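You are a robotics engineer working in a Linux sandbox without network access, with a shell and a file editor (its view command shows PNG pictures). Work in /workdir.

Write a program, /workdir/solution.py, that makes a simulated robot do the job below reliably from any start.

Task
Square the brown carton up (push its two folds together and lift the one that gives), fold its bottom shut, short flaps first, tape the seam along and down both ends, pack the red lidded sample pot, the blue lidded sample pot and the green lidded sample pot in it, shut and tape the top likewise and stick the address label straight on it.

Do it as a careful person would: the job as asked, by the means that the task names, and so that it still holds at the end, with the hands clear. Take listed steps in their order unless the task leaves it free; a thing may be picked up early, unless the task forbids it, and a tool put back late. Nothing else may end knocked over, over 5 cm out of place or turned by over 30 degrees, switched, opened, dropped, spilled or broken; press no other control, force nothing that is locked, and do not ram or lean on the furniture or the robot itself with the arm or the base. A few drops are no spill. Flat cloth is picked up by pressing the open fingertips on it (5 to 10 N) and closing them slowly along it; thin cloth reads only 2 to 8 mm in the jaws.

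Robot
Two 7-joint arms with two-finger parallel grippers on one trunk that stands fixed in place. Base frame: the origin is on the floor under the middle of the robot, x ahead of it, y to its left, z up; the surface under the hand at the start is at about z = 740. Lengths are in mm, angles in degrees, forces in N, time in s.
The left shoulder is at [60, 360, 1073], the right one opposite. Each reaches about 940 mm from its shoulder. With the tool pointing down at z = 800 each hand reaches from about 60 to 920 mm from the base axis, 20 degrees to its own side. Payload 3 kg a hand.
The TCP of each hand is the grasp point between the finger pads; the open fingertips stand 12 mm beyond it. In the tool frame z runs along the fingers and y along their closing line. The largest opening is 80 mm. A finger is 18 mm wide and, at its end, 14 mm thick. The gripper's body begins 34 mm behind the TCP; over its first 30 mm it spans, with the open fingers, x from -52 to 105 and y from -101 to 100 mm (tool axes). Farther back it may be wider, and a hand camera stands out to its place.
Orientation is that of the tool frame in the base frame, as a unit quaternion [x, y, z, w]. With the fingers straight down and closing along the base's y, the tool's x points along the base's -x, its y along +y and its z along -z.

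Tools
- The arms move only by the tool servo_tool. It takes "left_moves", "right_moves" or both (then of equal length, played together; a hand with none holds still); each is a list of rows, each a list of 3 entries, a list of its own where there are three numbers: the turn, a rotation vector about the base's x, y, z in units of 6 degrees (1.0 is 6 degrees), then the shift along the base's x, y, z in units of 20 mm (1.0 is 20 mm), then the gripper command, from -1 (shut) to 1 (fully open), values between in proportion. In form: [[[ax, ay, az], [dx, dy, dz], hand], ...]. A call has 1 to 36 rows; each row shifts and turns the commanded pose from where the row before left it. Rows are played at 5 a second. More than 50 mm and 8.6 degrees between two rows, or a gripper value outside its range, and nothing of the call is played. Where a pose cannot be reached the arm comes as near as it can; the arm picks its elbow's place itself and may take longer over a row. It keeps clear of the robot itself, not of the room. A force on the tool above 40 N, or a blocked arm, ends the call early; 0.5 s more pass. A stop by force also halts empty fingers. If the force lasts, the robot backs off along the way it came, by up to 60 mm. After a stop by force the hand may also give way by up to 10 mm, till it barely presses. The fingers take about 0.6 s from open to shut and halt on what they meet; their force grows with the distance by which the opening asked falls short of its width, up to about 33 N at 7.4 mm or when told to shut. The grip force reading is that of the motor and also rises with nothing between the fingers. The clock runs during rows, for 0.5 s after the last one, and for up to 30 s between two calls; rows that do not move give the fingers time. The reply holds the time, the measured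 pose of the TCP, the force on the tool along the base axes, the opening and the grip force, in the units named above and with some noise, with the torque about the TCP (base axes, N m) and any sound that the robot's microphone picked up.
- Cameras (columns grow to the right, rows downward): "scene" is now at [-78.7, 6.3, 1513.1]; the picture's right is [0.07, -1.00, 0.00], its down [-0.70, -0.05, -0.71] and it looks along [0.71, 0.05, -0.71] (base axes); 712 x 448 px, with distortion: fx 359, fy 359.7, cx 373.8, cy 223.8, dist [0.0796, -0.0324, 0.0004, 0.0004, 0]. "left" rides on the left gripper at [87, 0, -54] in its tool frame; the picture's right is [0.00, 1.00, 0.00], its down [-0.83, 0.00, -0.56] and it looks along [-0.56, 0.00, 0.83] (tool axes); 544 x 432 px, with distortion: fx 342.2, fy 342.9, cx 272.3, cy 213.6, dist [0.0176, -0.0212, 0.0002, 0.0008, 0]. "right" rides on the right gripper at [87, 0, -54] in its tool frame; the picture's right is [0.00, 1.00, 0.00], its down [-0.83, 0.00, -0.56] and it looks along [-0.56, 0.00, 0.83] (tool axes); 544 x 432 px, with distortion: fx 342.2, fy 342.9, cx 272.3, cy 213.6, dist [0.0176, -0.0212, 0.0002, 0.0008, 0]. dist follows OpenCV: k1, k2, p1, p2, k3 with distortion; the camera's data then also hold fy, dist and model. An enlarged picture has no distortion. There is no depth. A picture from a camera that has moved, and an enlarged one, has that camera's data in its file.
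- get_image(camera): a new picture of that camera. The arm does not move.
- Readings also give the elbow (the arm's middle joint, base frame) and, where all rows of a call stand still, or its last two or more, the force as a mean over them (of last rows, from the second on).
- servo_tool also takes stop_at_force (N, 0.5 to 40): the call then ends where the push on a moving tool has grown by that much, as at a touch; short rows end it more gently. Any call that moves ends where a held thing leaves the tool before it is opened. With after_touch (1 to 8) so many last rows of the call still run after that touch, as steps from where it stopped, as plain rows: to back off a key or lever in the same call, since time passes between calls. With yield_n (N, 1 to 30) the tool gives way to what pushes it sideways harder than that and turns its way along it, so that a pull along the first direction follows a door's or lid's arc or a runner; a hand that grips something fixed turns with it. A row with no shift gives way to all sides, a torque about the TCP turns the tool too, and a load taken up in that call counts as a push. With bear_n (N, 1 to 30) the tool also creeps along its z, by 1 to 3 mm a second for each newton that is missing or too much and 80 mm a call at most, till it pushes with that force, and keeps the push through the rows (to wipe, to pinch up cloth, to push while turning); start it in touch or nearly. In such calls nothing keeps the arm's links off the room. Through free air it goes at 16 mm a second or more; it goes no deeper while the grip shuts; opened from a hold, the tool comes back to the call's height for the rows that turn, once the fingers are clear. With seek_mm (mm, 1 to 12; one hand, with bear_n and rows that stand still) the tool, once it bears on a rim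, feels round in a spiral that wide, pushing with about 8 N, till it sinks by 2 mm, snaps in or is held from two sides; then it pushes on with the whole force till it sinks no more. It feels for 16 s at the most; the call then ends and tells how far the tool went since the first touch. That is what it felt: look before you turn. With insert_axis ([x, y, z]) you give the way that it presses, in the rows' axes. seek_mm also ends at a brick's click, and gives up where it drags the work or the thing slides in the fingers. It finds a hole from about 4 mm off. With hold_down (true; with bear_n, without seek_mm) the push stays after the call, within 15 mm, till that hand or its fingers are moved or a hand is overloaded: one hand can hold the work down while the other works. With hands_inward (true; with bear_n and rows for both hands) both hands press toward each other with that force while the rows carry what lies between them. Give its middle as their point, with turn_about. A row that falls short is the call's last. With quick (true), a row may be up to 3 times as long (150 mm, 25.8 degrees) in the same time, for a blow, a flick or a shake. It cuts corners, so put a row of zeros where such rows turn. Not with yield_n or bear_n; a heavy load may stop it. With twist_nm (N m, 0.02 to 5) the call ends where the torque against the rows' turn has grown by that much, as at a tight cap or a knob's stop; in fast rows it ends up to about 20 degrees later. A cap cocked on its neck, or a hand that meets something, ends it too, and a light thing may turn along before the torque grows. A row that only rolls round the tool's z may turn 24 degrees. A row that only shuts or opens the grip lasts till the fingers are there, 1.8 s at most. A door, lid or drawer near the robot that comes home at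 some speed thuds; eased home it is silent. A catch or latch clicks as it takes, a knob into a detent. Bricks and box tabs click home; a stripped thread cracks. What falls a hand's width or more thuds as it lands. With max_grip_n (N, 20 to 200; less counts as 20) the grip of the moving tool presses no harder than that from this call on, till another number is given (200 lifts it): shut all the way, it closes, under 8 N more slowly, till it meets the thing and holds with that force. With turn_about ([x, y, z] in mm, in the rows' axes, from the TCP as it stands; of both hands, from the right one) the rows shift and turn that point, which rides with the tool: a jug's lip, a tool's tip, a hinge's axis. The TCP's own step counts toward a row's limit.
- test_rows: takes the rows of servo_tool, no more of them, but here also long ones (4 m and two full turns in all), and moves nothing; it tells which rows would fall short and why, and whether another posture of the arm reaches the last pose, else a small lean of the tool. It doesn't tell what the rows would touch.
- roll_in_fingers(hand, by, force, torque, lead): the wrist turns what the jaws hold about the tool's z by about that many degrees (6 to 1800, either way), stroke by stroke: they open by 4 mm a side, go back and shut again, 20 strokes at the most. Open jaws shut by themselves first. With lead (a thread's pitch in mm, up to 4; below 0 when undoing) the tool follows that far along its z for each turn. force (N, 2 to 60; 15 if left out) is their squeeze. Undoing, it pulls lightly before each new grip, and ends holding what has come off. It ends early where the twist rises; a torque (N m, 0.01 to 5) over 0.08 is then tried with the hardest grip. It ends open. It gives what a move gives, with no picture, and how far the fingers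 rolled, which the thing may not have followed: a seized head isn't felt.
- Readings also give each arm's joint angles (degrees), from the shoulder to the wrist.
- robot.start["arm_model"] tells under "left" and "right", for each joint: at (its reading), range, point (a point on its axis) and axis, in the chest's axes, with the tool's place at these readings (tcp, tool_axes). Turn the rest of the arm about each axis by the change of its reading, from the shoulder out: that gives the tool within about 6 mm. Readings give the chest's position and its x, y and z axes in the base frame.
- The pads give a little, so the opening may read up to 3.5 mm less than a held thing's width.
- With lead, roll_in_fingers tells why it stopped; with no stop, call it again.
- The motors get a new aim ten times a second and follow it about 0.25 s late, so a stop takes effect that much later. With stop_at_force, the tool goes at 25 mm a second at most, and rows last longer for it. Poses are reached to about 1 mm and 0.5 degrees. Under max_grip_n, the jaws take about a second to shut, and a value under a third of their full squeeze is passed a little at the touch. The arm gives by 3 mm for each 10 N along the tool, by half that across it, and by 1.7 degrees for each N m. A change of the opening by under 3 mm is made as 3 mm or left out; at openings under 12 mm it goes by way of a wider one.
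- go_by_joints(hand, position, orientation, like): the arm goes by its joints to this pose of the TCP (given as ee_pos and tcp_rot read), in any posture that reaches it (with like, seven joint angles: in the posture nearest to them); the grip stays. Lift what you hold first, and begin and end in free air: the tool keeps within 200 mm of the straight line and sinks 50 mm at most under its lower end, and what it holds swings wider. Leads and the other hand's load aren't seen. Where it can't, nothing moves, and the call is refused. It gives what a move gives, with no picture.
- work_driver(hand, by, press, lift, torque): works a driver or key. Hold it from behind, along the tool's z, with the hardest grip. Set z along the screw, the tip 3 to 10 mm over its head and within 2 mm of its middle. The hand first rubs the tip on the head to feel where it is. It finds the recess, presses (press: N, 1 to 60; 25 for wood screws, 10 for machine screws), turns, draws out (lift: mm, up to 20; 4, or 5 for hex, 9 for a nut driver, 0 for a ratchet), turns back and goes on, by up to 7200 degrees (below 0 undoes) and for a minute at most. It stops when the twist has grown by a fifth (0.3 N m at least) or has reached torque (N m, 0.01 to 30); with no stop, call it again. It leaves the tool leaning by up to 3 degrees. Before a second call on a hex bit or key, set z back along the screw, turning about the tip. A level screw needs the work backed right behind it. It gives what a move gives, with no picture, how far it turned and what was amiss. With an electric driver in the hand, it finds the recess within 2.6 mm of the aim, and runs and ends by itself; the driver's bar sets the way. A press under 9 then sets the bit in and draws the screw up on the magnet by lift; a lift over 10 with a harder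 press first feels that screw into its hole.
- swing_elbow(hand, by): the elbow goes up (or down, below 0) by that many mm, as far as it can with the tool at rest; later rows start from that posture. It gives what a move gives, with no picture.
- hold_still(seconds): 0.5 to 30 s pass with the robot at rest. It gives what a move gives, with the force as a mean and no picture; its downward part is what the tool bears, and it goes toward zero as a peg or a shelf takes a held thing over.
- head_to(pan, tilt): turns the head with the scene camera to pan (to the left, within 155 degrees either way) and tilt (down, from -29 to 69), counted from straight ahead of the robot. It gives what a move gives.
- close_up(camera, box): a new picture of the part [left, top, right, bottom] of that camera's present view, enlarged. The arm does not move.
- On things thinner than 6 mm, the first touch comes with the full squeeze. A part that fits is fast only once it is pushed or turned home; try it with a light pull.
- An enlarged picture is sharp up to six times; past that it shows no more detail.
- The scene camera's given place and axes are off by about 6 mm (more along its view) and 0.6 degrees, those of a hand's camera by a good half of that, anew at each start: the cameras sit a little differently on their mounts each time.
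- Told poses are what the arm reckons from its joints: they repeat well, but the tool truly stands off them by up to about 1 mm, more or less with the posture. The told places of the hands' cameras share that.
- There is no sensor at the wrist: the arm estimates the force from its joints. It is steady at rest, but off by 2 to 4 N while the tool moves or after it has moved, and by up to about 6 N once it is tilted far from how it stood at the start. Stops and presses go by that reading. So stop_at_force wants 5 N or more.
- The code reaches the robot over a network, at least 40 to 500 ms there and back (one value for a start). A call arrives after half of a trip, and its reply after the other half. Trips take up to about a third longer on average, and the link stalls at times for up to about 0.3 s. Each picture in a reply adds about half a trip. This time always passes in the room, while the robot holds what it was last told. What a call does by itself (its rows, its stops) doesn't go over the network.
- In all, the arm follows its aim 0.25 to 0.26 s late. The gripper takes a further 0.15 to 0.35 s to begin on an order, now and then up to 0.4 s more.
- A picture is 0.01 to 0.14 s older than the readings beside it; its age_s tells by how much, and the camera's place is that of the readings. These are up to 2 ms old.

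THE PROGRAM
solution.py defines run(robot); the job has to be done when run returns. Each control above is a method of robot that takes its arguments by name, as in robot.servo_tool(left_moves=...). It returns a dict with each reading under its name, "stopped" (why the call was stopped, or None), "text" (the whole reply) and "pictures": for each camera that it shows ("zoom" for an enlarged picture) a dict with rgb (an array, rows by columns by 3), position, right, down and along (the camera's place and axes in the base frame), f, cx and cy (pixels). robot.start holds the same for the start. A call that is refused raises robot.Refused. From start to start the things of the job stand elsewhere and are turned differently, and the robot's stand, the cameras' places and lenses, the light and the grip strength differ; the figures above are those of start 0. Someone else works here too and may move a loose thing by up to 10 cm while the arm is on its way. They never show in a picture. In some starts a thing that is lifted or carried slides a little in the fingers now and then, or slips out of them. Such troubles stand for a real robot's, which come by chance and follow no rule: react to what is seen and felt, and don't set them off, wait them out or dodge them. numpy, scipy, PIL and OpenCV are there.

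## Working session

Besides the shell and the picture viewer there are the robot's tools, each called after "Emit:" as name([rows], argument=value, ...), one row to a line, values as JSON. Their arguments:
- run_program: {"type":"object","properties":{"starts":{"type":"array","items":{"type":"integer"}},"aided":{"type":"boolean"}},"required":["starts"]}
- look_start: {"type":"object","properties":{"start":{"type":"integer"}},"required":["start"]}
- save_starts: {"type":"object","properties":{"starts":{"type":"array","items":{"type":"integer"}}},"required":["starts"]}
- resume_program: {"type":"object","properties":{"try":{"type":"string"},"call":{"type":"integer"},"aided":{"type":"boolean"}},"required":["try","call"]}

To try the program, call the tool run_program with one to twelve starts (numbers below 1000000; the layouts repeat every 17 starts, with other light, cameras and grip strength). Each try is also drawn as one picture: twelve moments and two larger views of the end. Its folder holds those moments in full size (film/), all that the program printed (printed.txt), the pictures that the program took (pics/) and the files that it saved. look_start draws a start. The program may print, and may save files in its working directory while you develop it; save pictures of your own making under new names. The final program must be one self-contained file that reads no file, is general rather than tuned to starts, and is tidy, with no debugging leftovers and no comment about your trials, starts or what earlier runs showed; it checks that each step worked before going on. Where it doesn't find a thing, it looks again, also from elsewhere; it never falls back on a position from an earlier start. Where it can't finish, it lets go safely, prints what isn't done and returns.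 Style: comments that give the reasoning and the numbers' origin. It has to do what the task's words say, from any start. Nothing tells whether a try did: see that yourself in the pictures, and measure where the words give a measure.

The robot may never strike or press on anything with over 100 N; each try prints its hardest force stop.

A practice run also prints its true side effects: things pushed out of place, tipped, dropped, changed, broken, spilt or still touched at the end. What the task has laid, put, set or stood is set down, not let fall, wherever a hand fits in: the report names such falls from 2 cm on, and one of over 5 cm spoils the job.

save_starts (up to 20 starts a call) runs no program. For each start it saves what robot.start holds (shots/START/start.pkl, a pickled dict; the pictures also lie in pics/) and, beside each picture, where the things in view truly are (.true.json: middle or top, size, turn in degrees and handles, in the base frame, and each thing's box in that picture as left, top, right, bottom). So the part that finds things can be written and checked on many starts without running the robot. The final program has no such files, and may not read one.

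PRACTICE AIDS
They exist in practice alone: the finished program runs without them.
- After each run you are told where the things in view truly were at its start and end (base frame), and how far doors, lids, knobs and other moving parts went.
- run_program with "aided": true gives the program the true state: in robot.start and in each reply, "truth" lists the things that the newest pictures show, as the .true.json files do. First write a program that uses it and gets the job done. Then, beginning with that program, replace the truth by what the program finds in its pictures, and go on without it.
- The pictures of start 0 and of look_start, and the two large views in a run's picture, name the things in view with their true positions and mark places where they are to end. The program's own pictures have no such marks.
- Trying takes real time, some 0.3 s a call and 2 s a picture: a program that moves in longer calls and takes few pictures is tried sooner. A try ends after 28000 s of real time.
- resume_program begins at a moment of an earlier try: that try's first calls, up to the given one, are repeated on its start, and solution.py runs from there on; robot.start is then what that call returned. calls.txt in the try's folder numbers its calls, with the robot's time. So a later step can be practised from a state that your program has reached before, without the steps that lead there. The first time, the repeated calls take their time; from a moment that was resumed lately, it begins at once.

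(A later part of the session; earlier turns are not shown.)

View /workdir/v/m1.png

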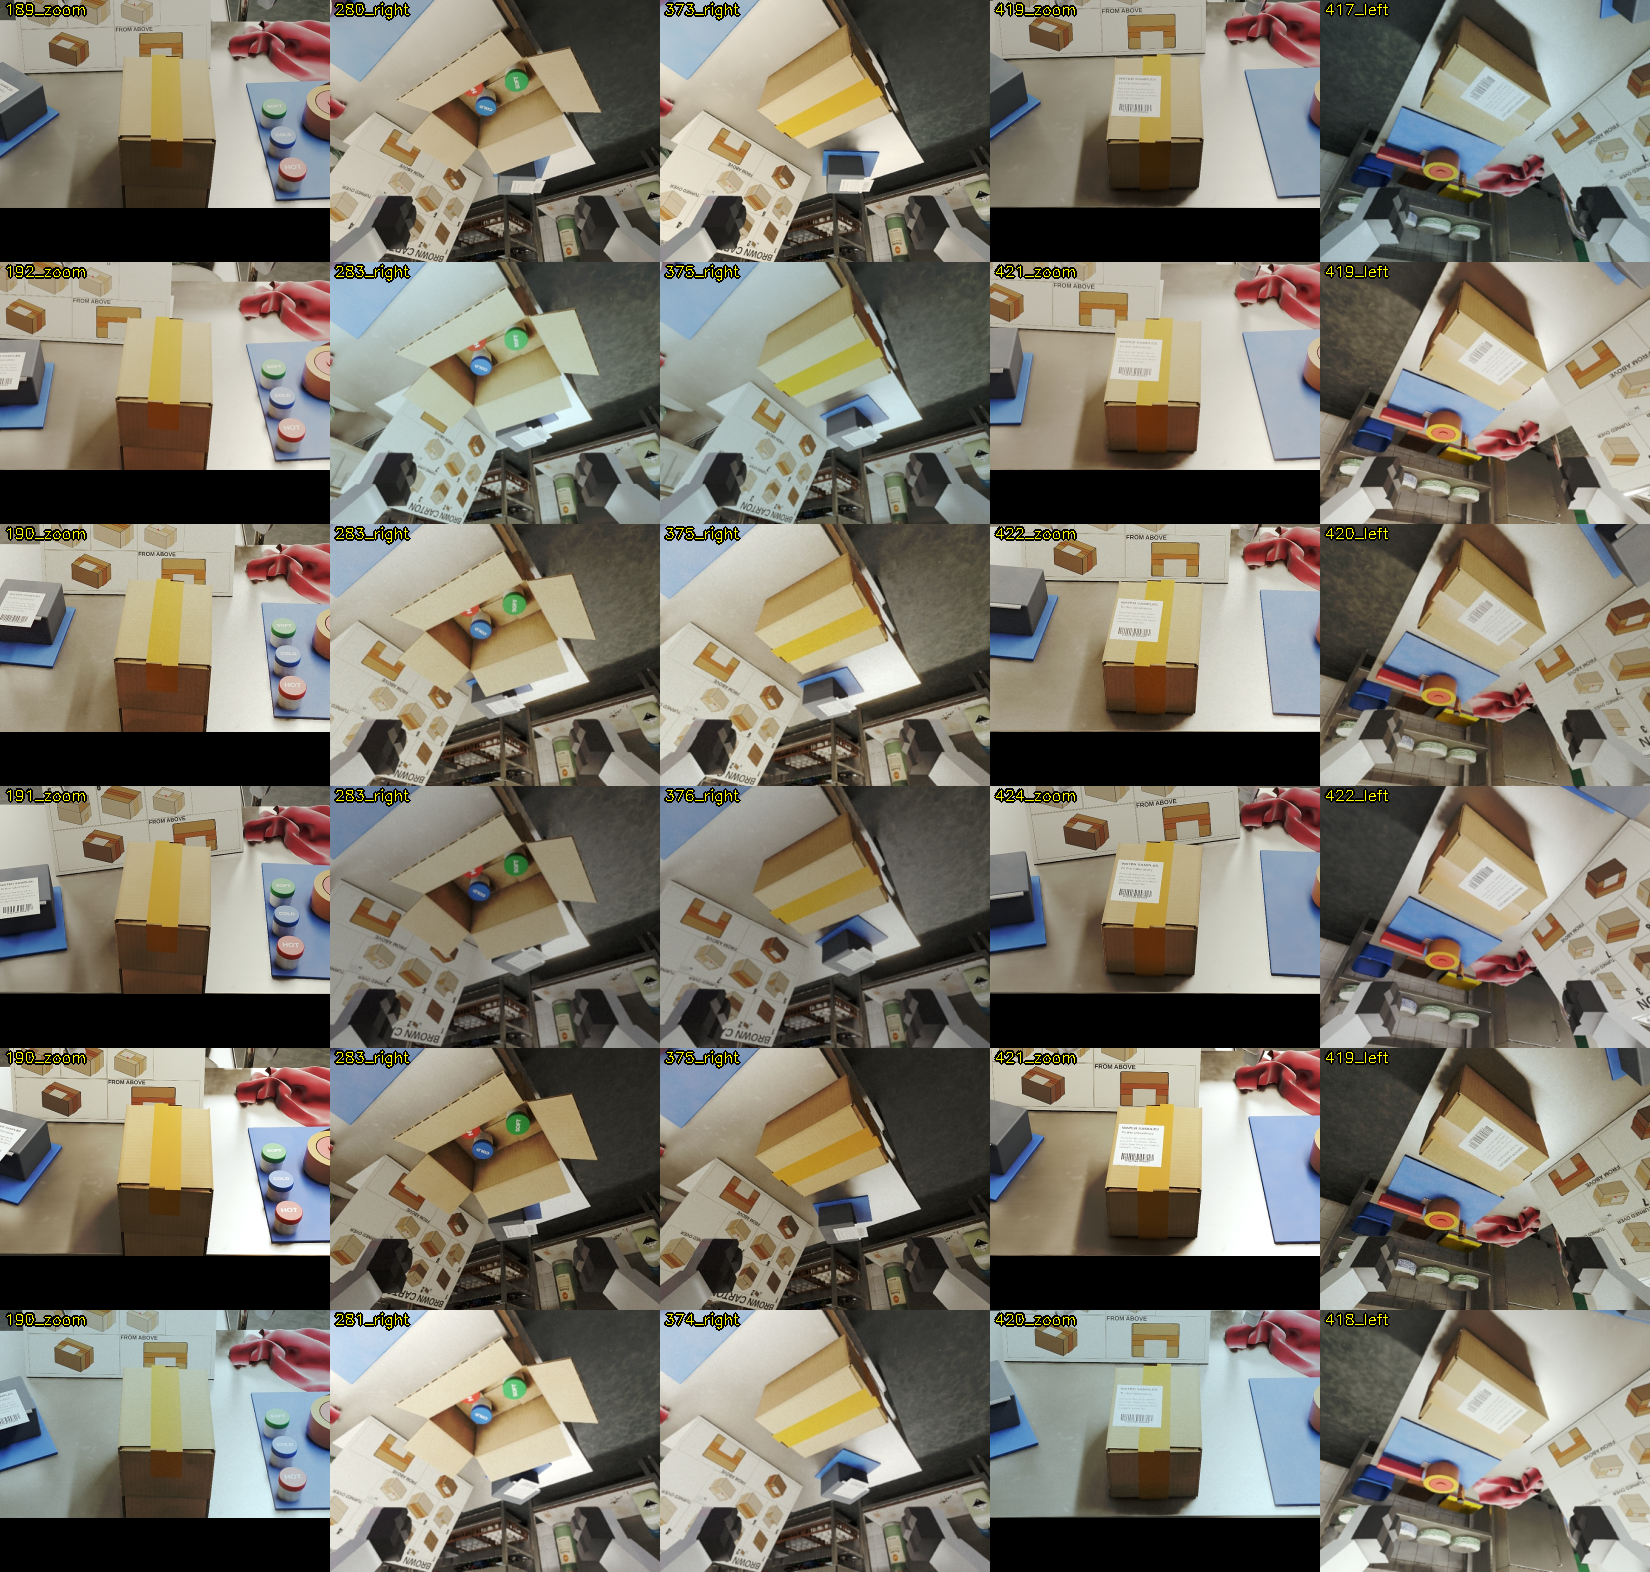

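View /workdir/v/m2.png

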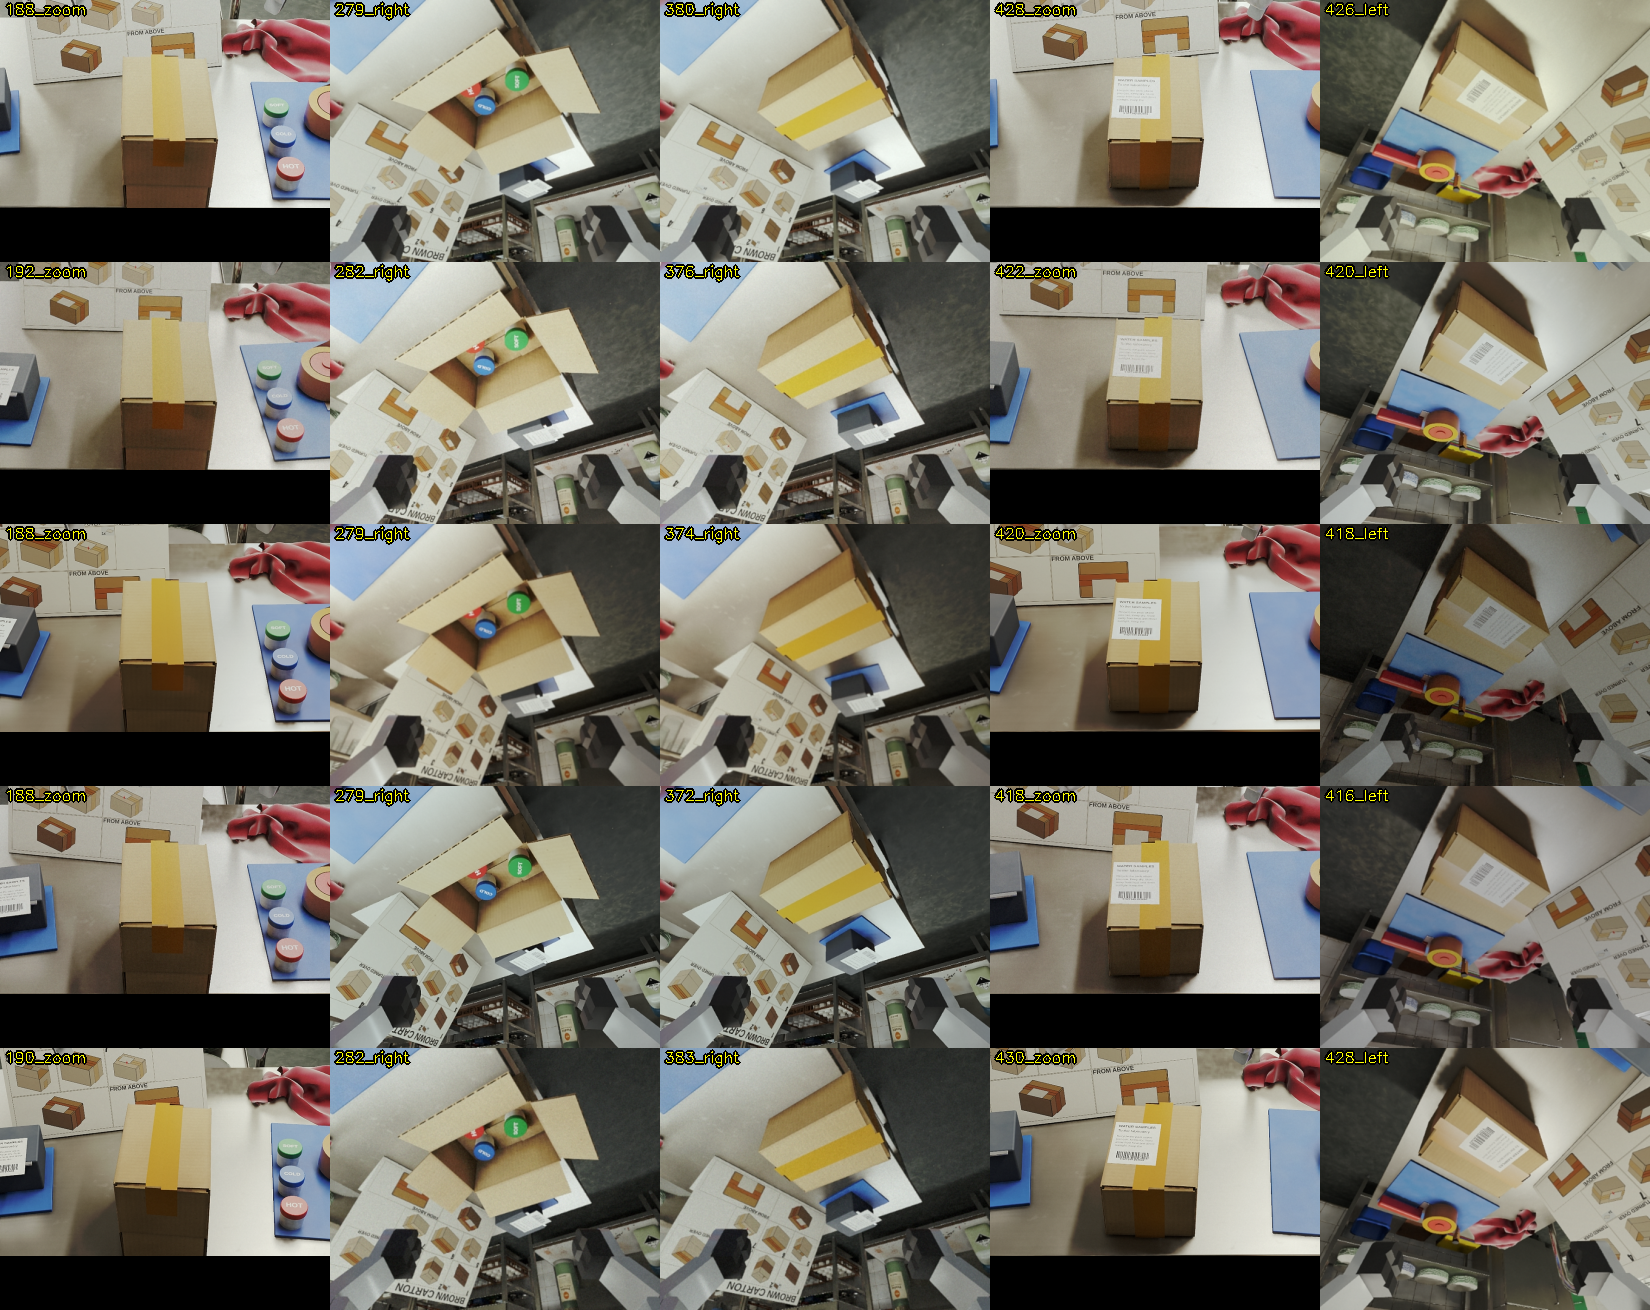

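```bash
cd /workdir && cmp solution.py solution_v9.py && echo same && cat mk && cat exp_topple.py && cat src/dev.py | head -120 && wc -l src/*.py solution.py
```

```text
same
#!/bin/bash
# mk [truth] [stop=N] [from RUN STAGE] | final
cd /workdir
python3 - "$@" <<'P'
import sys,json,glob,pickle
a=sys.argv[1:]; cfg={}
src=''.join(open('src/'+f).read() for f in ('a_base.py','b_eyes.py','c_job.py'))
SNAPS={"grip), self.return_gun":'gun lifted',"before = replace(self.gun, hand=self.arms.aim['right'])":'gun aside','top |= roll((87, 8, -15), (30, 8, -10))':'gun mid','Pose(R=frame.R @ tilted @ R)])':'pot held'}
if 'final' not in a:
    for k,v in SNAPS.items(): assert src.count(k)==1,k; src=src.replace(k,k+'; self.snap(%r)'%v)
    src+=open('src/dev.py').read()
for i,x in enumerate(a):
    if x in('truth','joints','quiet'): cfg[x]=1
    if '=' in x: k,v=x.split('='); cfg[k]=float(v)
    if x=='from':
        r=(a[i+1]+':*').split(':'); d=glob.glob('runs/%03d_start%s'%(int(r[0]),r[1]))[0]; cfg['state']='/workdir/%s/state%02d.pkl'%(d,int(a[i+2]))
        print('resume',d[5:],'call',pickle.load(open(cfg['state'],'rb'))['n'])
json.dump(cfg,open('cfg.json','w')); open('solution.py','w').write(src); compile(src,'s','exec')
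P
# Topples pots on purpose, then lets the program recover; records every pot search with the truth.
DATA = []; PICS = []; STATE = dict(on=False, want=None)
def true_pot(s, colour):
    s.arms.robot.T = {}; s.arms.robot.close_up(camera='scene', box=[330, 130, 650, 370]); return s.arms.robot.T.get(colour + ' lidded sample pot')
@wrap(Eyes, 'view')
def _(old, s, camera, picture):
    v = old(s, camera, picture); v.raw = (camera, picture, [tuple(b) for b in v.blocks]); return v
def record(kind, s, thing, views, reach, fixed, o):
    if isinstance(thing, Pot) and STATE['on']:
        t = s.arms.robot.T.get(thing.colour + ' lidded sample pot')
        DATA.append(dict(kind=kind, pot=thing.__dict__, pics=[v.raw for v in views], reach=reach, fixed=[tuple(b) for b in fixed], mounts=s.mounts.copy(), known=s.known, true=t, out=o.__dict__ if isinstance(o, Pot) else o))
        pickle.dump(DATA, open('fallen.pkl', 'wb'))
@wrap(Eyes, 'find')
def _(old, s, guesses, views, reach=36, turn=12, fixed=()):
    o = old(s, guesses, views, reach, turn, fixed); len(guesses) == 1 and record("find", s, guesses[0], views, reach, fixed, o); return o
@wrap(Eyes, 'still_there')
def _(old, s, thing, views, fixed=()):
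    o = old(s, thing, views, fixed); record('still', s, thing, views, 0, fixed, o); return o
@wrap(Job, 'right_pot')
def _(old, s, pot):
    STATE['log'].append('%d/%d' % (pot.tilt, pot.yaw)); return old(s, pot)
@wrap(Job, 'seek')
def _(old, s, *a):
    STATE.setdefault('log', []).append('seek'); return old(s, *a)
def put(s, x, y, R, height, gap=64):
    a = s.arms
    a.move(right=Pose(vec(x, y, CARRY_Z), R))
    a.move(right=Pose(vec(x, y, height + 25)), step=20); a.move(right=Pose(vec(x, y, height)), step=5)
    a.move(right=Pose(gap=gap))
    a.move(right=[Pose(vec(x, y, height + 25) - 25 * R[:, 2]), Pose(vec(x, y, CARRY_Z))], step=15)
def grab(s, g):
    a = s.arms; a.move(right=[Pose(vec(*g.p[:2], CARRY_Z), g.R, g.gap), shifted(g, 40 * Z)]); a.move(right=g, step=5); a.move(right=Pose(gap=0)); a.move(right=Pose(vec(*g.p[:2], CARRY_Z)), step=20)
def topple(s, colour, mode, rng):
    name = colour + ' pot'; slot = POT_SLOTS[colour]; POT_SLOTS[colour] = slot[:-1] + (0,)
    s.take_pot(name); POT_SLOTS[colour] = slot; home = s.loose[name]
    x, y, _ = s.board.frame().point(-130, 65, 0); R = rot(Z, 70) @ rot(Y, -65) @ down(X)
    while True:
        px, py, _ = s.board.frame().point(rng.uniform(-135, 100), rng.choice([rng.uniform(0, 90), rng.uniform(0, 90), rng.uniform(143, 155)]), 0)
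        ring = np.array([(px + 48 * cosd(k), py + 48 * sind(k), 760) for k in range(0, 360, 20)] + [(px, py, 760)])
        if not hidden(ring, vec(px, py, 9999), s.others(home)).any() and (s.board.bears(Thing(px, py)) or s.carton.rests_on != 'side'): break
    foot = BOARD_TOP if s.board.bears(Thing(px, py)) else TABLE
    if mode == 'drop':
        return put(s, px, py, rot(Z, 70) @ rot(Y, -rng.uniform(20, 65)) @ down(X), 900)
    put(s, x, y, R, BOARD_TOP + 45)
    t = true_pot(s, colour); lying = Pot(*t['centre'][:2], 250, colour, tilt=ON_SIDE)
    if mode == 'side':
        grab(s, s.pot_grip(lying)); put(s, px, py, rot(Z, rng.uniform(-165, 110)) @ DOWN, foot + 31)
        if rng.random() < .3:
            pass
    elif mode == 'back':
        grab(s, Pose(lying.frame(BOARD_TOP + 27).origin, down(rot(Z, 70) @ X), 64)); put(s, px, py, rot(Z, rng.uniform(-70, 15)) @ DOWN, foot + 30)
    else:
        grab(s, Pose(lying.frame(BOARD_TOP + 27).point(-10, 0, 0), down(rot(Z, 70) @ X), 64)); put(s, x, y, R, BOARD_TOP + 45)
        t = true_pot(s, colour); grab(s, Pose(vec(*t['centre'][:2], BOARD_TOP + POT_GRIP), down(-Y), 60)); put(s, px, py, down(-Y), foot + POT_GRIP + 2)
def trial(s, colour, mode, rng):
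    STATE['on'] = False; topple(s, colour, mode, rng); s.park('right'); t = true_pot(s, colour); STATE.update(on=True, log=[])
    return '! %s %s %s' % (colour, mode, t and (t['centre'], t.get('tilt')))
def experiment(s):
    s.park()
    rng = np.random.default_rng(int(abs(s.board.x * 1000)) % 9999)
    for k, (colour, mode) in enumerate(zip(POT_SLOTS, rng.permutation(['side', 'lid', rng.choice(['drop', 'back'])]))):
        said = trial(s, colour, mode, rng)
        try: s.take_pot(colour + ' pot')
        finally: print(said, STATE['log'])
        c = s.carton.frame(); x, y, _ = c.point(-40, 60 * k - 60, 0)
        put(s, x, y, leaning(1, POT_SLOTS[colour][-1], -Y), TABLE + 10 + POT_GRIP + 2); s.loose.pop(colour + ' pot')
if CFG['exp'] == 1:
    Job.plan = lambda s: [('survey', s.survey), ('pots', lambda: experiment(s))]
if CFG['exp'] == 2:
    DONE = set()
    @wrap(Job, 'pack_pot')
    def _(old, s, colour):
        rng = np.random.default_rng(int(abs(s.board.x * 1000)) % 9999 + len(colour) + int(CFG.get('seed', 0)))
        said = '! again ' + colour; STATE['log'] = []
        if colour not in DONE:
            DONE.add(colour); said = trial(s, colour, rng.choice(['side', 'lid', 'lid', 'back', 'drop']), rng)
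        try: return old(s, colour)
        finally: print(said, STATE['log'], 'ends', (lambda t: t and (t['centre'], t.get('tilt')))(true_pot(s, colour)))
    @wrap(Eyes, 'find')
    def _(old, s, guesses, *a, **k):
        global print
        keep = print
        if isinstance(guesses[0], Pot) and not guesses[0].tilt: print = lambda *a: None
        try: return old(s, guesses, *a, **k)
        finally: print = keep

# ======================= development harness =======================
import pickle, os, json, traceback, copy, dataclasses
np.set_printoptions(precision=1, suppress=True, linewidth=200)
CFG = json.load(open('/workdir/cfg.json'))
import builtins, warnings
warnings.simplefilter('ignore'); SAID = {}
def print(*a, **k):
    with open('log.txt', 'a') as f: builtins.print(*a, file=f)
    SAID[str(a[0])] = SAID.get(str(a[0]), 0) + 1
    if CFG.get('quiet') and SAID[str(a[0])] > 3: return
    if not CFG.get('quiet') or str(a[0]).startswith(('FAILED', 'Not ', 'Done', 'Trying', 'Stopped', 'The label', '!')): builtins.print(*a)
ORDER = []
class Proxy:
    def __init__(s, robot, n):
        s.r, s.n, s.start, s.T, s.shots, s.Refused = robot, n, robot.start, {}, [], robot.Refused; s.last = robot.start
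    def __getattr__(s, name):
        if name.startswith('__'): raise AttributeError(name)
        f = getattr(s.r, name)
        def call(**k):
            n = int(CFG.get('trace', 0)); keys = [a for a in k if a.endswith('_moves')]
            if not n or name != 'servo_tool': return call1(**k)
            line = [x.lineno for x in traceback.extract_stack() if x.name not in ('move', 'both', 'call', 'nudge', 'roll', '_', '<lambda>')][-1]
            if not CFG.get('l0', 0) <= line <= CFG.get('l1', 1e9): return call1(**k)
            said = []
            for i in range(0, len(k[keys[0]]), n):
                r = call1(**{a: (v[i:i + n] if a in keys else v) for a, v in k.items()})
                ang = ''
                if CFG.get('pics'):
                    s.T = {}; s.close_up(camera='scene', box=[280, 130, 520, 280])
                    ang = ' '.join('%s=%.0f' % (''.join(w[0] for w in a.split()), x['now']) for a, x in sorted(s.T.items()) if 'now' in x and (abs(x['now']) > 2.5) and a != 'back wall') + ' ' + str([s.T.get('brown carton', {}).get(a) for a in ('centre', 'yaw', 'tilt')])
                print('    @%d.%d' % (line, i + n), *['%s%s F%s' % (h[0], np.round(r[h + '_ee_pos']).astype(int), np.round(r[h + '_force']).astype(int)) for h in SIDE], r['right_finger_gap'], ang, r['right_wrist_torque'][1], *[l[7:] for l in r['text'].split('\n') if l.startswith('heard:')])
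                if JOB[0] and r is not None: said += [l for l in r['text'].split('\n') if l.startswith('heard:')]
                if r['stopped'] or 'short by' in r['text']: break
            r = dict(r); r['text'] = '\n'.join([l for l in r['text'].split('\n') if not l.startswith('heard:')] + said)
            return r
        def call1(**k):
            r = f(**k); s.n += 1
            where = [(x.name, x.lineno) for x in traceback.extract_stack() if x.name not in ('move', 'both', 'call', 'call1', 'nudge', 'roll', '_', '<lambda>')][-1]
            if r.get('stopped') and not k.get('stop_at_force') == 6: print('! STOP', s.n, where, r['stopped'][:70], *[r[h + x] for h in SIDE for x in ('_ee_pos', '_force', '_wrist_torque', '_joint angles', '_elbow')])
            if 'short by' in r['text']: print('! SHORT', s.n, where, [l[-120:] for l in r['text'].split('\n') if 'short by' in l], r['left_joint angles'], r['right_joint angles'])
            if name == 'go_by_joints': print('   joints', k['hand'], s.last[k['hand'] + '_joint angles'], '->', r[k['hand'] + '_joint angles'], 'off', np.array(r[k['hand'] + '_ee_pos']) - k['position'], '%.1fs' % (r['time'] - s.last['time']), r['text'][:150].replace('\n', '|') if CFG.get('joints') else '')
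            for l in r['text'].split('\n'):
                if l.startswith('heard:') and set(l[6:].replace(',', ' ').split()) - {'rip'}: print('!   heard' if 'thud' in l or 'crack' in l else '   heard', s.n, where, l[6:])
            if 'left_force' in r:
                s.last = r
                for h in SIDE:
                    j = r[h + '_joint angles']
                    if CFG.get('jl') and h == 'left' and name in ('servo_tool', 'go_by_joints') and j != s.__dict__.get('jl') and ('left_moves' in k or 'like' in k): s.__dict__['jl'] = j; print('   J', where[1], np.round(j).astype(int).tolist())
                    if max(abs(j[0]), abs(j[2]), abs(j[4])) > 155 or abs(j[1]) > 93 or j[5] < -25 or not -200 < j[6] < 114: print('   near limit', where, h, j)
            if r.get('truth'):
                t = r['truth']; t = t['things'] if isinstance(t, dict) else t
                s.T.update({x['name'].replace('brown carton ', ''): x for x in t})
            for cam in r.get('pictures') or {}: s.shots.append(len(ORDER)); ORDER.append(cam); pickle.dump(ORDER, open('order.pkl', 'wb'))
            if 'left_force' in r:
                for h in SIDE: s.fmax[h] = max(s.fmax[h], np.linalg.norm(r[h + '_force']))
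                if CFG.get('forces') and name == 'servo_tool' and CFG.get('l0', 0) <= where[1] <= CFG.get('l1', 1e9) and max(np.linalg.norm(r[h + '_force']) for h in SIDE) > CFG['forces']: print('    F', where, r['left_force'], r['right_force'], r['right_finger_gap'], np.round(r['right_ee_pos']), [l for l in r['text'].split('\n') if l.startswith('heard')], r['right_wrist_torque'], *([r['right_joint angles'], r['left_joint angles'], r['left_ee_pos'], r['left_wrist_torque']] if CFG.get('joints') else ()))
                if CFG.get('shots') and name == 'servo_tool' and CFG.get('l0', 0) <= where[1] <= CFG.get('l1', 1e9):
                    c = JOB[0].eyes.scene.project(JOB[0].top_frame().point(CFG.get('sx', -110), 0, -10)); w = CFG['shots']
                    s.T = {}; s.close_up(camera='scene', box=[int(c[0] - w), int(c[1] - w * .75), int(c[0] + w), int(c[1] + w * .75)])
                    g = s.T.get('red tape gun')
                    if g: print('      gun', JOB[0].top_frame().local(vec(*g['centre'])), JOB[0].top_frame().local(vec(*g['handles'][0])), {k: v for k, v in g.items() if k not in ('centre', 'handles', 'name', 'box', 'size')})
            return r
        return call
def true_carton(T, guess):
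    c = T['brown carton']
    if guess.rests_on == 'side':
        w = T.get('left wall') or T.get('right wall')
        yaw = c['yaw']
        if 'left wall' in T and 'right wall' in T:
            d = vec(*T['right wall']['centre']) - T['left wall']['centre']; yaw = np.degrees(np.arctan2(d[1], d[0]))
        return Carton(c['centre'][0], c['centre'][1], yaw, 'side', w['now'] if w else 180 - T['back wall']['now'])
    def pairs(a, b):
        out = [(vec(*T[a + ' %s flap' % e]['pivot']), vec(*T[b + ' %s flap' % e]['pivot'])) for e in ('top', 'bottom') if a + ' %s flap' % e in T and b + ' %s flap' % e in T]
        wa = 'brown carton' if a == 'front' else a + ' wall'
        if wa in T and b + ' wall' in T: out.append((vec(*T[wa]['centre']), vec(*T[b + ' wall']['centre'])))
        return np.array(out).reshape(-1, 2, 3)
    L, W = pairs('left', 'right'), pairs('front', 'back')
    if guess.rests_on == 'end':
        m = (vec(*c['centre']) + T['back wall']['centre']) / 2 if 'back wall' in T else (vec(*T['left wall']['centre']) + T['right wall']['centre']) / 2
        ax = [T[k]['axis'] for k in T if k.startswith(('left ', 'right ')) and 'flap' in k][0]
        return Carton(m[0], m[1], nearest(np.degrees(np.arctan2(ax[1], ax[0])) - 90, 0, 180), 'end', **ALL_SHUT)
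    m = np.concatenate([L, W]).mean((0, 1))
    ang = lambda d: np.degrees(np.arctan2(d[1], d[0]))
    yaw = nearest(ang((L[:, 1] - L[:, 0]).mean(0)), guess.yaw, 180) if len(L) else guess.yaw
    shear = nearest(ang((W[:, 1] - W[:, 0]).mean(0)) - yaw, 90, 180) if len(W) else guess.shear
    fl = [getattr(guess, n) for n in FLAPS]; R = rot(Z, yaw)
    for k, t in T.items():
        if 'flap' in k and t['pivot'][2] > 830:
            d = R.T @ (vec(*t['pivot']) - m)
            fl[(0 if d[0] > 0 else 1) if abs(d[0]) > abs(d[1]) else (2 if d[1] > 0 else 3)] = t['now']
    return Carton(m[0], m[1], yaw, guess.rests_on, shear, *fl)
def true_of(t, T):
    try:
        if isinstance(t, Carton): return true_carton(T, t)
        if isinstance(t, Gun): g = T['red tape gun']; return Gun(*g['handles'][0][:2], g['yaw'])
        if isinstance(t, Pot): return replace(t, x=T[t.colour + ' lidded sample pot']['centre'][0], y=T[t.colour + ' lidded sample pot']['centre'][1])
        if isinstance(t, (Label, Feeder)): l = T['address label']; return replace(t, x=l['centre'][0], y=l['centre'][1], yaw=nearest(l['yaw'] + 90, t.yaw, 180))
    except Exception: return None
def show(t):
    if t is None: return 'None'
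    names = ('x', 'y', 'yaw') + ((('shear',) + (FLAPS if t.rests_on in CREASE_Z else ())) if isinstance(t, Carton) else ())
    s = '%s %s' % (getattr(t, 'rests_on', getattr(t, 'name', 'held')), np.array([getattr(t, n) for n in names]))
    u = true_of(t, JOB[0].arms.robot.T)
    if u:
        e = np.array([getattr(t, n) - getattr(u, n) for n in names]); s += ' err %s' % e
        if abs(e[:4]).max() > 6 or abs(e).max() > 12: s += ' <<<'
    return ' '.join(s.split())
GUN = [0]; LOOKS = []; STAGE = ['']; JOB = [None]
def wrap(cls, name):
    def deco(f):
        old = getattr(cls, name); setattr(cls, name, lambda s, *a, **k: f(old, s, *a, **k))
    return deco
def caller(): return [x.name for x in traceback.extract_stack() if x.name not in ('<lambda>', '_', 'caller', 'take')][-3:]
@wrap(Eyes, 'take')
def _(old, s, *a, **k):
    r = s.arms.robot; r.shots = []; who = caller()
    if not (who[-1] in ('look', 'survey') and LOOKS and LOOKS[-1]['n'] >= r.n - 1 and LOOKS[-1]['who'] == who): r.T = {}
    v = old(s, *a, **k)
    LOOKS.append(dict(kind=k.pop('kind', who[-1]), who=who, n=r.n, stage=STAGE[0], read={k: v for k, v in s.arms.read.items() if k not in ('pictures', 'truth', 'arm_model')}, shots=r.shots, T=copy.deepcopy(r.T), mounts=s.mounts.copy(), known=s.known.copy(), carton=JOB[0].carton and JOB[0].carton.__dict__, expected=JOB[0].expected and JOB[0].expected.__dict__))
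   236 src/a_base.py
   597 src/b_eyes.py
   994 src/c_job.py
   191 src/dev.py
  1827 solution.py
  3845 total
```

```bash
cd /workdir && grep -n "def \|^class " src/c_job.py
```

```text
31:def view_pose(target, heading, tilt, distance):
38:class Job:
41:    def __init__(self, robot):
52:    def plan(self):
70:    def attempt(self, step, tries=3):
81:    def let_go(self):
92:    def park(self, *hands):
109:    def look(self, expected, hands=tuple(SIDE), flaps=()):
131:    def others(self, thing):
135:    def seek(self, thing, hand, again):
154:    def approach(self, hand, thing, poses, posture=None):
178:    def pick(self, name, grip_of, heights):
198:    def put_back(self, name, grip, lift):
209:    def top_frame(self):
214:    def survey(self):
220:        def everywhere(guess, views):
259:    def board_edge(self):
266:    def square(self):
275:    def slide_flat(self):
280:        def press(side, part, height):
286:        def bear_down():
300:    def push_folds(self):
306:        def slide(angle):
309:        def force(angle):
313:        def squeeze(angle):
316:        def left(angle, off=0.0, up=0.0):
324:        def right(angle, off=0.0, up=0.0):
330:        def push():
333:        def sweep(angles, loose=False):
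360:    def overfold(self):
367:        def slide(angle):
370:        def backstop(angle, off=0.0, up=0.0):
378:        def corner(angle, press, off=0.0):
387:        def press(angle):
390:        def let_back():
423:    def tumble(self, start, goal, half, offset, pitch, lift, sag=0.0):
428:        def clamp(side, part, out, up=0.0, across=0.0):
436:        def set_down():
450:    def stand_up(self):
460:    def turn_lengthwise(self):
466:        def hold(part, gap, up=0.0):
483:    def turn_over(self):
503:    def fold_bottom_ends(self):
509:        def pose(side, inward, z):
522:    def end_pose(frame, side, length, z, gap, lean):
526:    def splay(self):
532:        def long(side, angle, off=0.0, up=0.0):
538:        def short(side, length, z):
556:    def fold_top_ends(self):
561:        def pose(side, length, z, lean=12):
566:        def rim(side, angle, off=0.0, up=0.0):
583:    def long_flap(self, side, angle, along, off=0.0, up=0.0):
594:    def shut_together(self):
598:        def pose(side, angle, off=0.0, up=0.0):
607:    def shut_in_turn(self):
611:        def keep(z, y=-48):
614:        def flap(side, angle, off=0.0, up=0.0):
628:    def hold_seam(self, along):
632:        def pose(y, z, gap):
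645:    def hold_side(self):
649:        def pose(off, z):
658:    def seal(self):
673:    def tape(self):
690:    def gun_pose(self, x, z, lean, frame=None):
696:    def pick_gun(self):
697:        def grip_of(gun):
706:    def fetch_gun(self):
717:    def inspect_gun(self):
729:    def return_gun(self):
735:    def tidy_gun(self):
742:    def lower_gun(self, z):
752:    def retake_gun(self):
764:    def lay_strip(self, halfway):
772:        def roll(*points, step=5):
811:    def pack(self):
822:    def pots_inside(self):
832:    def pot_grip(self, pot):
848:    def take_pot(self, name):
858:    def right_pot(self, pot):
872:    def pack_pot(self, colour):
879:        def back_on_board():
901:    def dab(self, x, y, z):
905:    def lay_label(self):
910:        def pinch(frame, x, y, z, gap, dip=42):
915:        def poses(feeder):
920:        def lay(x, z, gap=0):
923:        def back_on_feeder():
957:    def press_label(self):
970:    def push_back(self):
974:        def pose(x, z):
985:def run(robot):
```

```bash
cd /workdir && sed -n 1,260p src/c_job.py
```

```text
# --------------------------------------------------------------------------------------------- job

PARK = {'left': Pose(vec(560, 380, 1080), DOWN, 80.0), 'right': Pose(vec(560, -330, 1080), DOWN, 80.0)}

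# Postures (joint angles): at rest with the elbow up, and the left arm with its elbow out to the side.
AT_REST = (0, -8, 0, 127, 0, 62, 0)
ELBOW_OUT = (-70, 65, 68, 130, -115, 35, -10)

# Where the work is done, ahead of the robot: near enough for the gun to reach round the far end, and so
# near the table's edge that the hands stay clear of the leaflet behind and can get low at the near end.
SQUARING_X, STATION_X, FINAL_X = 575.0, 605.0, 660.0

# Places (x, y) in the carton, then heading and tilt of the pot as it is set down and the lean of the
# fingers on it: chosen so that the wide gripper clears the walls, the open flaps and the earlier pots.
POT_SLOTS = {'red': (42, -38, -17.5, -22, 20), 'blue': (47, 22, 33.5, -21, 14), 'green': (-48, 0, -28, 17, 19)}
POT_GRIP = POT_HEIGHT + TIP - 10.5        # the TCP over the pot's foot: the fingertips reach 10.5 mm down the lid
CARTON_FLOOR, CARRY_Z = TABLE + 7.5, 980.0

# The gun is held this far ahead of the middle of its handle: as near to its weight as the roll lets the fingers.
GUN_GRIP = 62.0
ROLLER = vec(234.8 - GUN_GRIP, -33.1, 2.5)        # from there, in the gun's axes
TAPE_ASIDE = TAPE_WIDTH / 4                       # at most: half of what the tape should lap over each flap

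# The leaflet shows the label beside the middle of the top; this far aside, it ends 5 mm inside the edge.
LABEL_ASIDE = 30.0

ALL_SHUT = dict.fromkeys(FLAPS, SHUT)


def view_pose(target, heading, tilt, distance):
    """The pose whose camera looks at the target along a heading, tilt degrees off the vertical. The part
    of the picture that the fingers leave free is centred 27 degrees off the tool's axis."""
    R = rot(Z, heading) @ rot(Y, 27 - tilt) @ DOWN
    return Pose(target - R @ (CAMERA_AT + distance * vec(-sind(27), 0, cosd(27))), R, 80.0)


class Job:
    """Every step starts from what was last seen and ends with a check, so a failed one can be done again."""

    def __init__(self, robot):
        self.arms = Arms(robot)
        self.eyes = Eyes(self.arms)
        self.carton = self.expected = self.board = self.feeder = None
        self.loose = {}             # the gun and the pots that are not packed yet, by name
        self.homes = {}             # where those lay that have been taken and not put back
        self.gun = None             # how the tape gun sits in the right hand
        self.strip_laid = False     # a whole strip lies on the seam and waits to be checked
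        self.station = None         # where the squared carton is worked on
        self.release = None         # how to put down what the hands carry just now

    def plan(self):
        return [('find the things', self.survey),
                ('square the carton', self.square),
                ('stand the carton bottom up', self.stand_up),
                ('fold the short bottom flaps', self.fold_bottom_ends),
                ('turn the seam toward the robot', self.turn_lengthwise),
                ('shut and tape the bottom', self.seal),
                ('put the tape gun by', self.tidy_gun),
                ('turn the carton over', self.turn_over),
                ('open the top flaps', self.splay),
                ('pack the pots', self.pack),
                ('fold the short top flaps', self.fold_top_ends),
                ('shut and tape the top', self.seal),
                ('lay the label on', self.lay_label),
                ('press the label down', self.press_label),
                ('push the carton back from the edge', self.push_back),
                ('leave the tape gun in its place', self.tidy_gun)]

    def attempt(self, step, tries=3):
        for left in reversed(range(tries)):
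            try:
                return step()
            except (Failed, self.arms.robot.Refused) as trouble:
                self.let_go()
                require(left, trouble)
                print(f'Trying again: {trouble}.')
                if self.station:
                    self.look(self.expected, flaps=FLAPS * 2)       # twice, as each flap hides parts of the others

    def let_go(self):
        """Puts down what is carried and takes both hands clear. A stop on the way does not hinder the rest."""
        release, self.release = self.release, None
        for action in filter(None, (release, self.park)):
            for _ in range(2):
                with suppress(Failed, self.arms.robot.Refused):
                    action()
                    break

    # ---- getting about and looking

    def park(self, *hands):
        """Takes hands up and out to their own sides, and only there turns them back."""
        arms, hands = self.arms, hands or tuple(SIDE)
        paths = {}
        for hand in hands:
            p = arms.aim[hand].p
            up = vec(min(p[0], 720), p[1] + 30 * SIDE[hand], max(p[2], 1050))
            out = vec(PARK[hand].p[0], (up[1] + PARK[hand].p[1]) / 2, max(up[2], 1080))
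            paths[hand] = [Pose(up), Pose(out), PARK[hand]]
        try:
            arms.move(**paths)
        except OutOfReach:      # the hands are up by now, but a wrist has wound itself up
            for hand in hands:
                arms.go_by_joints(hand, PARK[hand], AT_REST)
        for hand in hands:
            arms.unwind(hand, 30)

    def look(self, expected, hands=tuple(SIDE), flaps=()):
        """Finds the carton, either as expected or still as it was, and the named flaps at any angle."""
        eyes, target, views = self.eyes, expected.middle(), []
        self.expected = expected
        for heading, tilt in ((55, 40), (105, 38), (75, 50)):
            self.arms.move(**{hand: view_pose(target, -heading * SIDE[hand], tilt, 410) for hand in hands})
            views += eyes.take(hands, None if views else target)
            if len(views) < 3:      # one hand has to look from two sides to tell a shift from a shear
                continue
            guesses = [expected, self.carton]
            if expected.rests_on == 'side':     # the folds may have sprung back to any angle
                guesses += [replace(expected, shear=shear) for shear in (8.0, 16.0, 25.0, 45.0, 57.0, 70.0)]
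            carton = eyes.find(guesses, views) or eyes.find(guesses, views, 144, 48)
            if carton:
                for name in reversed(flaps) if carton.rests_on in CREASE_Z else ():     # the long ones hide the short
                    carton = replace(carton, **{name: flap_angle(carton, name, views)})
                (self.carton,), _ = eyes.refine([carton], views, learn=len(hands) == 2)
                for hand in hands if len(hands) == 2 else ():
                    self.arms.unwind(hand, 40)
                return self.carton
        raise Failed('the carton is not to be seen')

    def others(self, thing):
        return [solid for other in (self.carton, *self.loose.values()) if other.name != thing.name
                for solid in other.solids()]

    def seek(self, thing, hand, again):
        """Finds a thing that is not where it was: it may have been moved by 100 mm, or have dropped. Each
        time it is sought again, the search begins from another side, so that one poor view cannot mislead twice."""
        eyes, target, others, fallen = self.eyes, thing.frame(BOARD_TOP + 30).origin, self.others(thing), None
        if isinstance(thing, Pot):
            thing, *fallen = (replace(thing, tilt=tilt) for tilt in (UPRIGHT, ON_SIDE, ON_LID))
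        self.park(hand)
        near_by = [(0, 15, 168, 48), (60, 25, 168, 48), (-40, 25, 168, 48)]
        for heading, tilt, reach, turn in near_by[again:] + near_by[:again] + [(0, 25, 288, 180)]:
            self.arms.move(**{hand: view_pose(target, -heading * SIDE[hand], tilt, 400)})
            views = eyes.take([hand], target, reach + 132)
            seen = eyes.find([thing], views, reach, turn, others)
            if not seen and fallen:
                seen = eyes.find(fallen, views, reach, 180, others)
            if seen:
                foot = BOARD_TOP if self.board.bears(seen) else TABLE
                return seen if isinstance(seen, Feeder) else replace(seen, foot=foot)
        raise Failed(f'the {thing.name} is not to be seen')

    def approach(self, hand, thing, poses, posture=None):
        """Takes the hand along poses(thing) and looks from each, since someone may move the thing while
        the arm is on its way. It is measured from all but the last, which is too near to show it whole.
        If a posture is given, the arm takes it up in the free air over the last pose."""
        false_alarm = False
        for again in range(4):
            *far, _ = poses(thing)
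            for stage in range(len(far)):
                self.arms.move(**{hand: poses(thing)[stage]})
                seen = self.eyes.find([thing, *thing.lookalikes()], self.eyes.take([hand]), fixed=self.others(thing))
                if not seen:
                    break
                thing = seen
            else:
                last = poses(thing)[-1]
                if posture:
                    self.arms.go_by_joints(hand, shifted(last, 140 * Z), posture)
                self.arms.move(**{hand: last}, step=25)
                if false_alarm or self.eyes.still_there(thing, self.eyes.take([hand]), self.others(thing)):
                    return thing
            thing = self.seek(thing, hand, again)
            false_alarm = seen and seen.apart(thing) < UNMOVED      # the last view was too poor to go by
        raise Failed(f'the {thing.name} does not stay in its place')

    def pick(self, name, grip_of, heights):
        """Lifts the gun or a pot through those heights with the right hand, again if it slips out. Returns
        the thing as it was taken, and keeps in mind where it lay at first, since it belongs there."""
        arms = self.arms
        for _ in range(4):
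            thing = self.loose[name] = self.approach(
                'right', self.loose[name], lambda thing: [shifted(grip_of(thing), up * Z) for up in (130, 38)])
            grip, home = grip_of(thing), self.homes.setdefault(name, thing)
            stopped = (arms.move(right=grip, step=5, stop_at_force=15, may_stop=True)
                       or arms.move(right=Pose(gap=0), may_stop=True))
            if not stopped and abs(arms.gap('right') - thing.width) < 3:
                arms.move(right=[Pose(grip.p + up * Z) for up in heights], step=20, may_stop=True)
                if abs(arms.gap('right') - thing.width) < 3:
                    self.loose[name] = home
                    return thing
            print(f'Trying again: the {name} is not in the hand.')
            arms.move(right=Pose(gap=grip.gap))
            arms.move(right=Pose(grip.p + heights[-1] * Z))
        raise Failed(f'the {name} cannot be picked up')

    def put_back(self, name, grip, lift):
        """Sets what the right hand carries down where it was taken, by touch."""
        arms, held = self.arms, grip._replace(gap=None)
        self.release = None
        if arms.gap('right') > 10:      # else it has slipped out on the way
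            arms.move(right=[shifted(held, lift * Z), shifted(held, 30 * Z)])
            arms.move(right=shifted(held, -5 * Z), step=4, stop_at_force=6, may_stop=True)
            arms.move(right=Pose(gap=grip.gap))
            self.homes.pop(name, None)
            arms.move(right=shifted(grip, 150 * Z), step=20)

    def top_frame(self):
        """Level with the upper long creases, x ahead and y to the left along the carton's sides."""
        carton = self.carton
        return Frame((carton.x, carton.y, CREASE_Z[carton.rests_on]), nearest(carton.yaw, 0, 90))

    def survey(self):
        """Finds everything on the table. Fitting the large things to views from many sides also tells how
        the cameras sit on their mounts, which the small things and all later looks depend on."""
        arms, eyes = self.arms, self.eyes
        table, reach = vec(700, 0, TABLE + 20), (204, 564)

        def everywhere(guess, views):
            seen = eyes.find([guess], views, reach, 54)
            require(seen, f'the {guess.name} is not to be seen')
            return seen

        arms.call('head_to', pan=0, tilt=45)
        self.park()
        if self.carton:     # a second try: from elsewhere
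            arms.move(**{hand: view_pose(table + side * 280 * Y, -30 * side, 25, 420) for hand, side in SIDE.items()})
        self.carton = Carton(*table[:2], -90, 'side', FLAT)
        overview = eyes.take(SIDE, table, 480)
        guesses = self.carton, Board(*table[:2]), Feeder(*table[:2])
        large = [search(guess, overview, reach, 54)[0] for guess in guesses]
        large, _ = eyes.refine(large, overview, blurs=(8, 8, 6, 6, 4, 4, 3, 3))
        middle, (*views, scene) = large[0].middle(), overview
        middle[:2] = np.clip(middle[:2], (550, -150), (780, 200))
        for heading, tilt, distance, aside in ((0, 27, 330, 150), (50, 40, 420, 0), (95, 35, 380, 0)):
            arms.move(**{hand: view_pose(middle + side * aside * Y, -heading * side, tilt, distance)
                         for hand, side in SIDE.items()})
            views += eyes.take(SIDE)
        # The hands' cameras are nearer and sit truer, so they place the things before the scene camera joins in.
        # Till the mounts are known the views disagree, so each thing starts from the one that shows it best.
        large = [max((search(thing, [view], 48, 6) for view in views), key=lambda found: found[1])[0]
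                 for thing in large]
        blurs = (8, 6, 5, 4, 3, 3, 2, 2, 1.5, 1.5, 1, 1, 1)
        large, shares = eyes.refine(large, views, blurs=blurs)
        for thing, share in zip(large, shares):
            require(share > 0.25, f'the {thing.name} is not to be seen')
        eyes.align(large, scene)
        views += [scene] + eyes.take((), middle)
        (self.carton, self.board, self.feeder), _ = eyes.refine(large, views, blurs=blurs, learn=True)
        for guess in (Gun(*table[:2]), *(Pot(*table[:2], colour=colour) for colour in POT_SLOTS)):
            self.loose[guess.name] = everywhere(guess, overview)
        # The station leaves the open flaps room beside the board. If that puts it far to the left, the
        # carton is turned toward the right shoulder, so that the gun still reaches its far end.
        y = self.board_edge() + 190
        self.station = Thing(STATION_X, y, -np.clip((y + 30) / 10, 0, 12))
        self.expected = self.carton

    def board_edge(self):
        """The y of the board's left edge, beside the place of work."""
```

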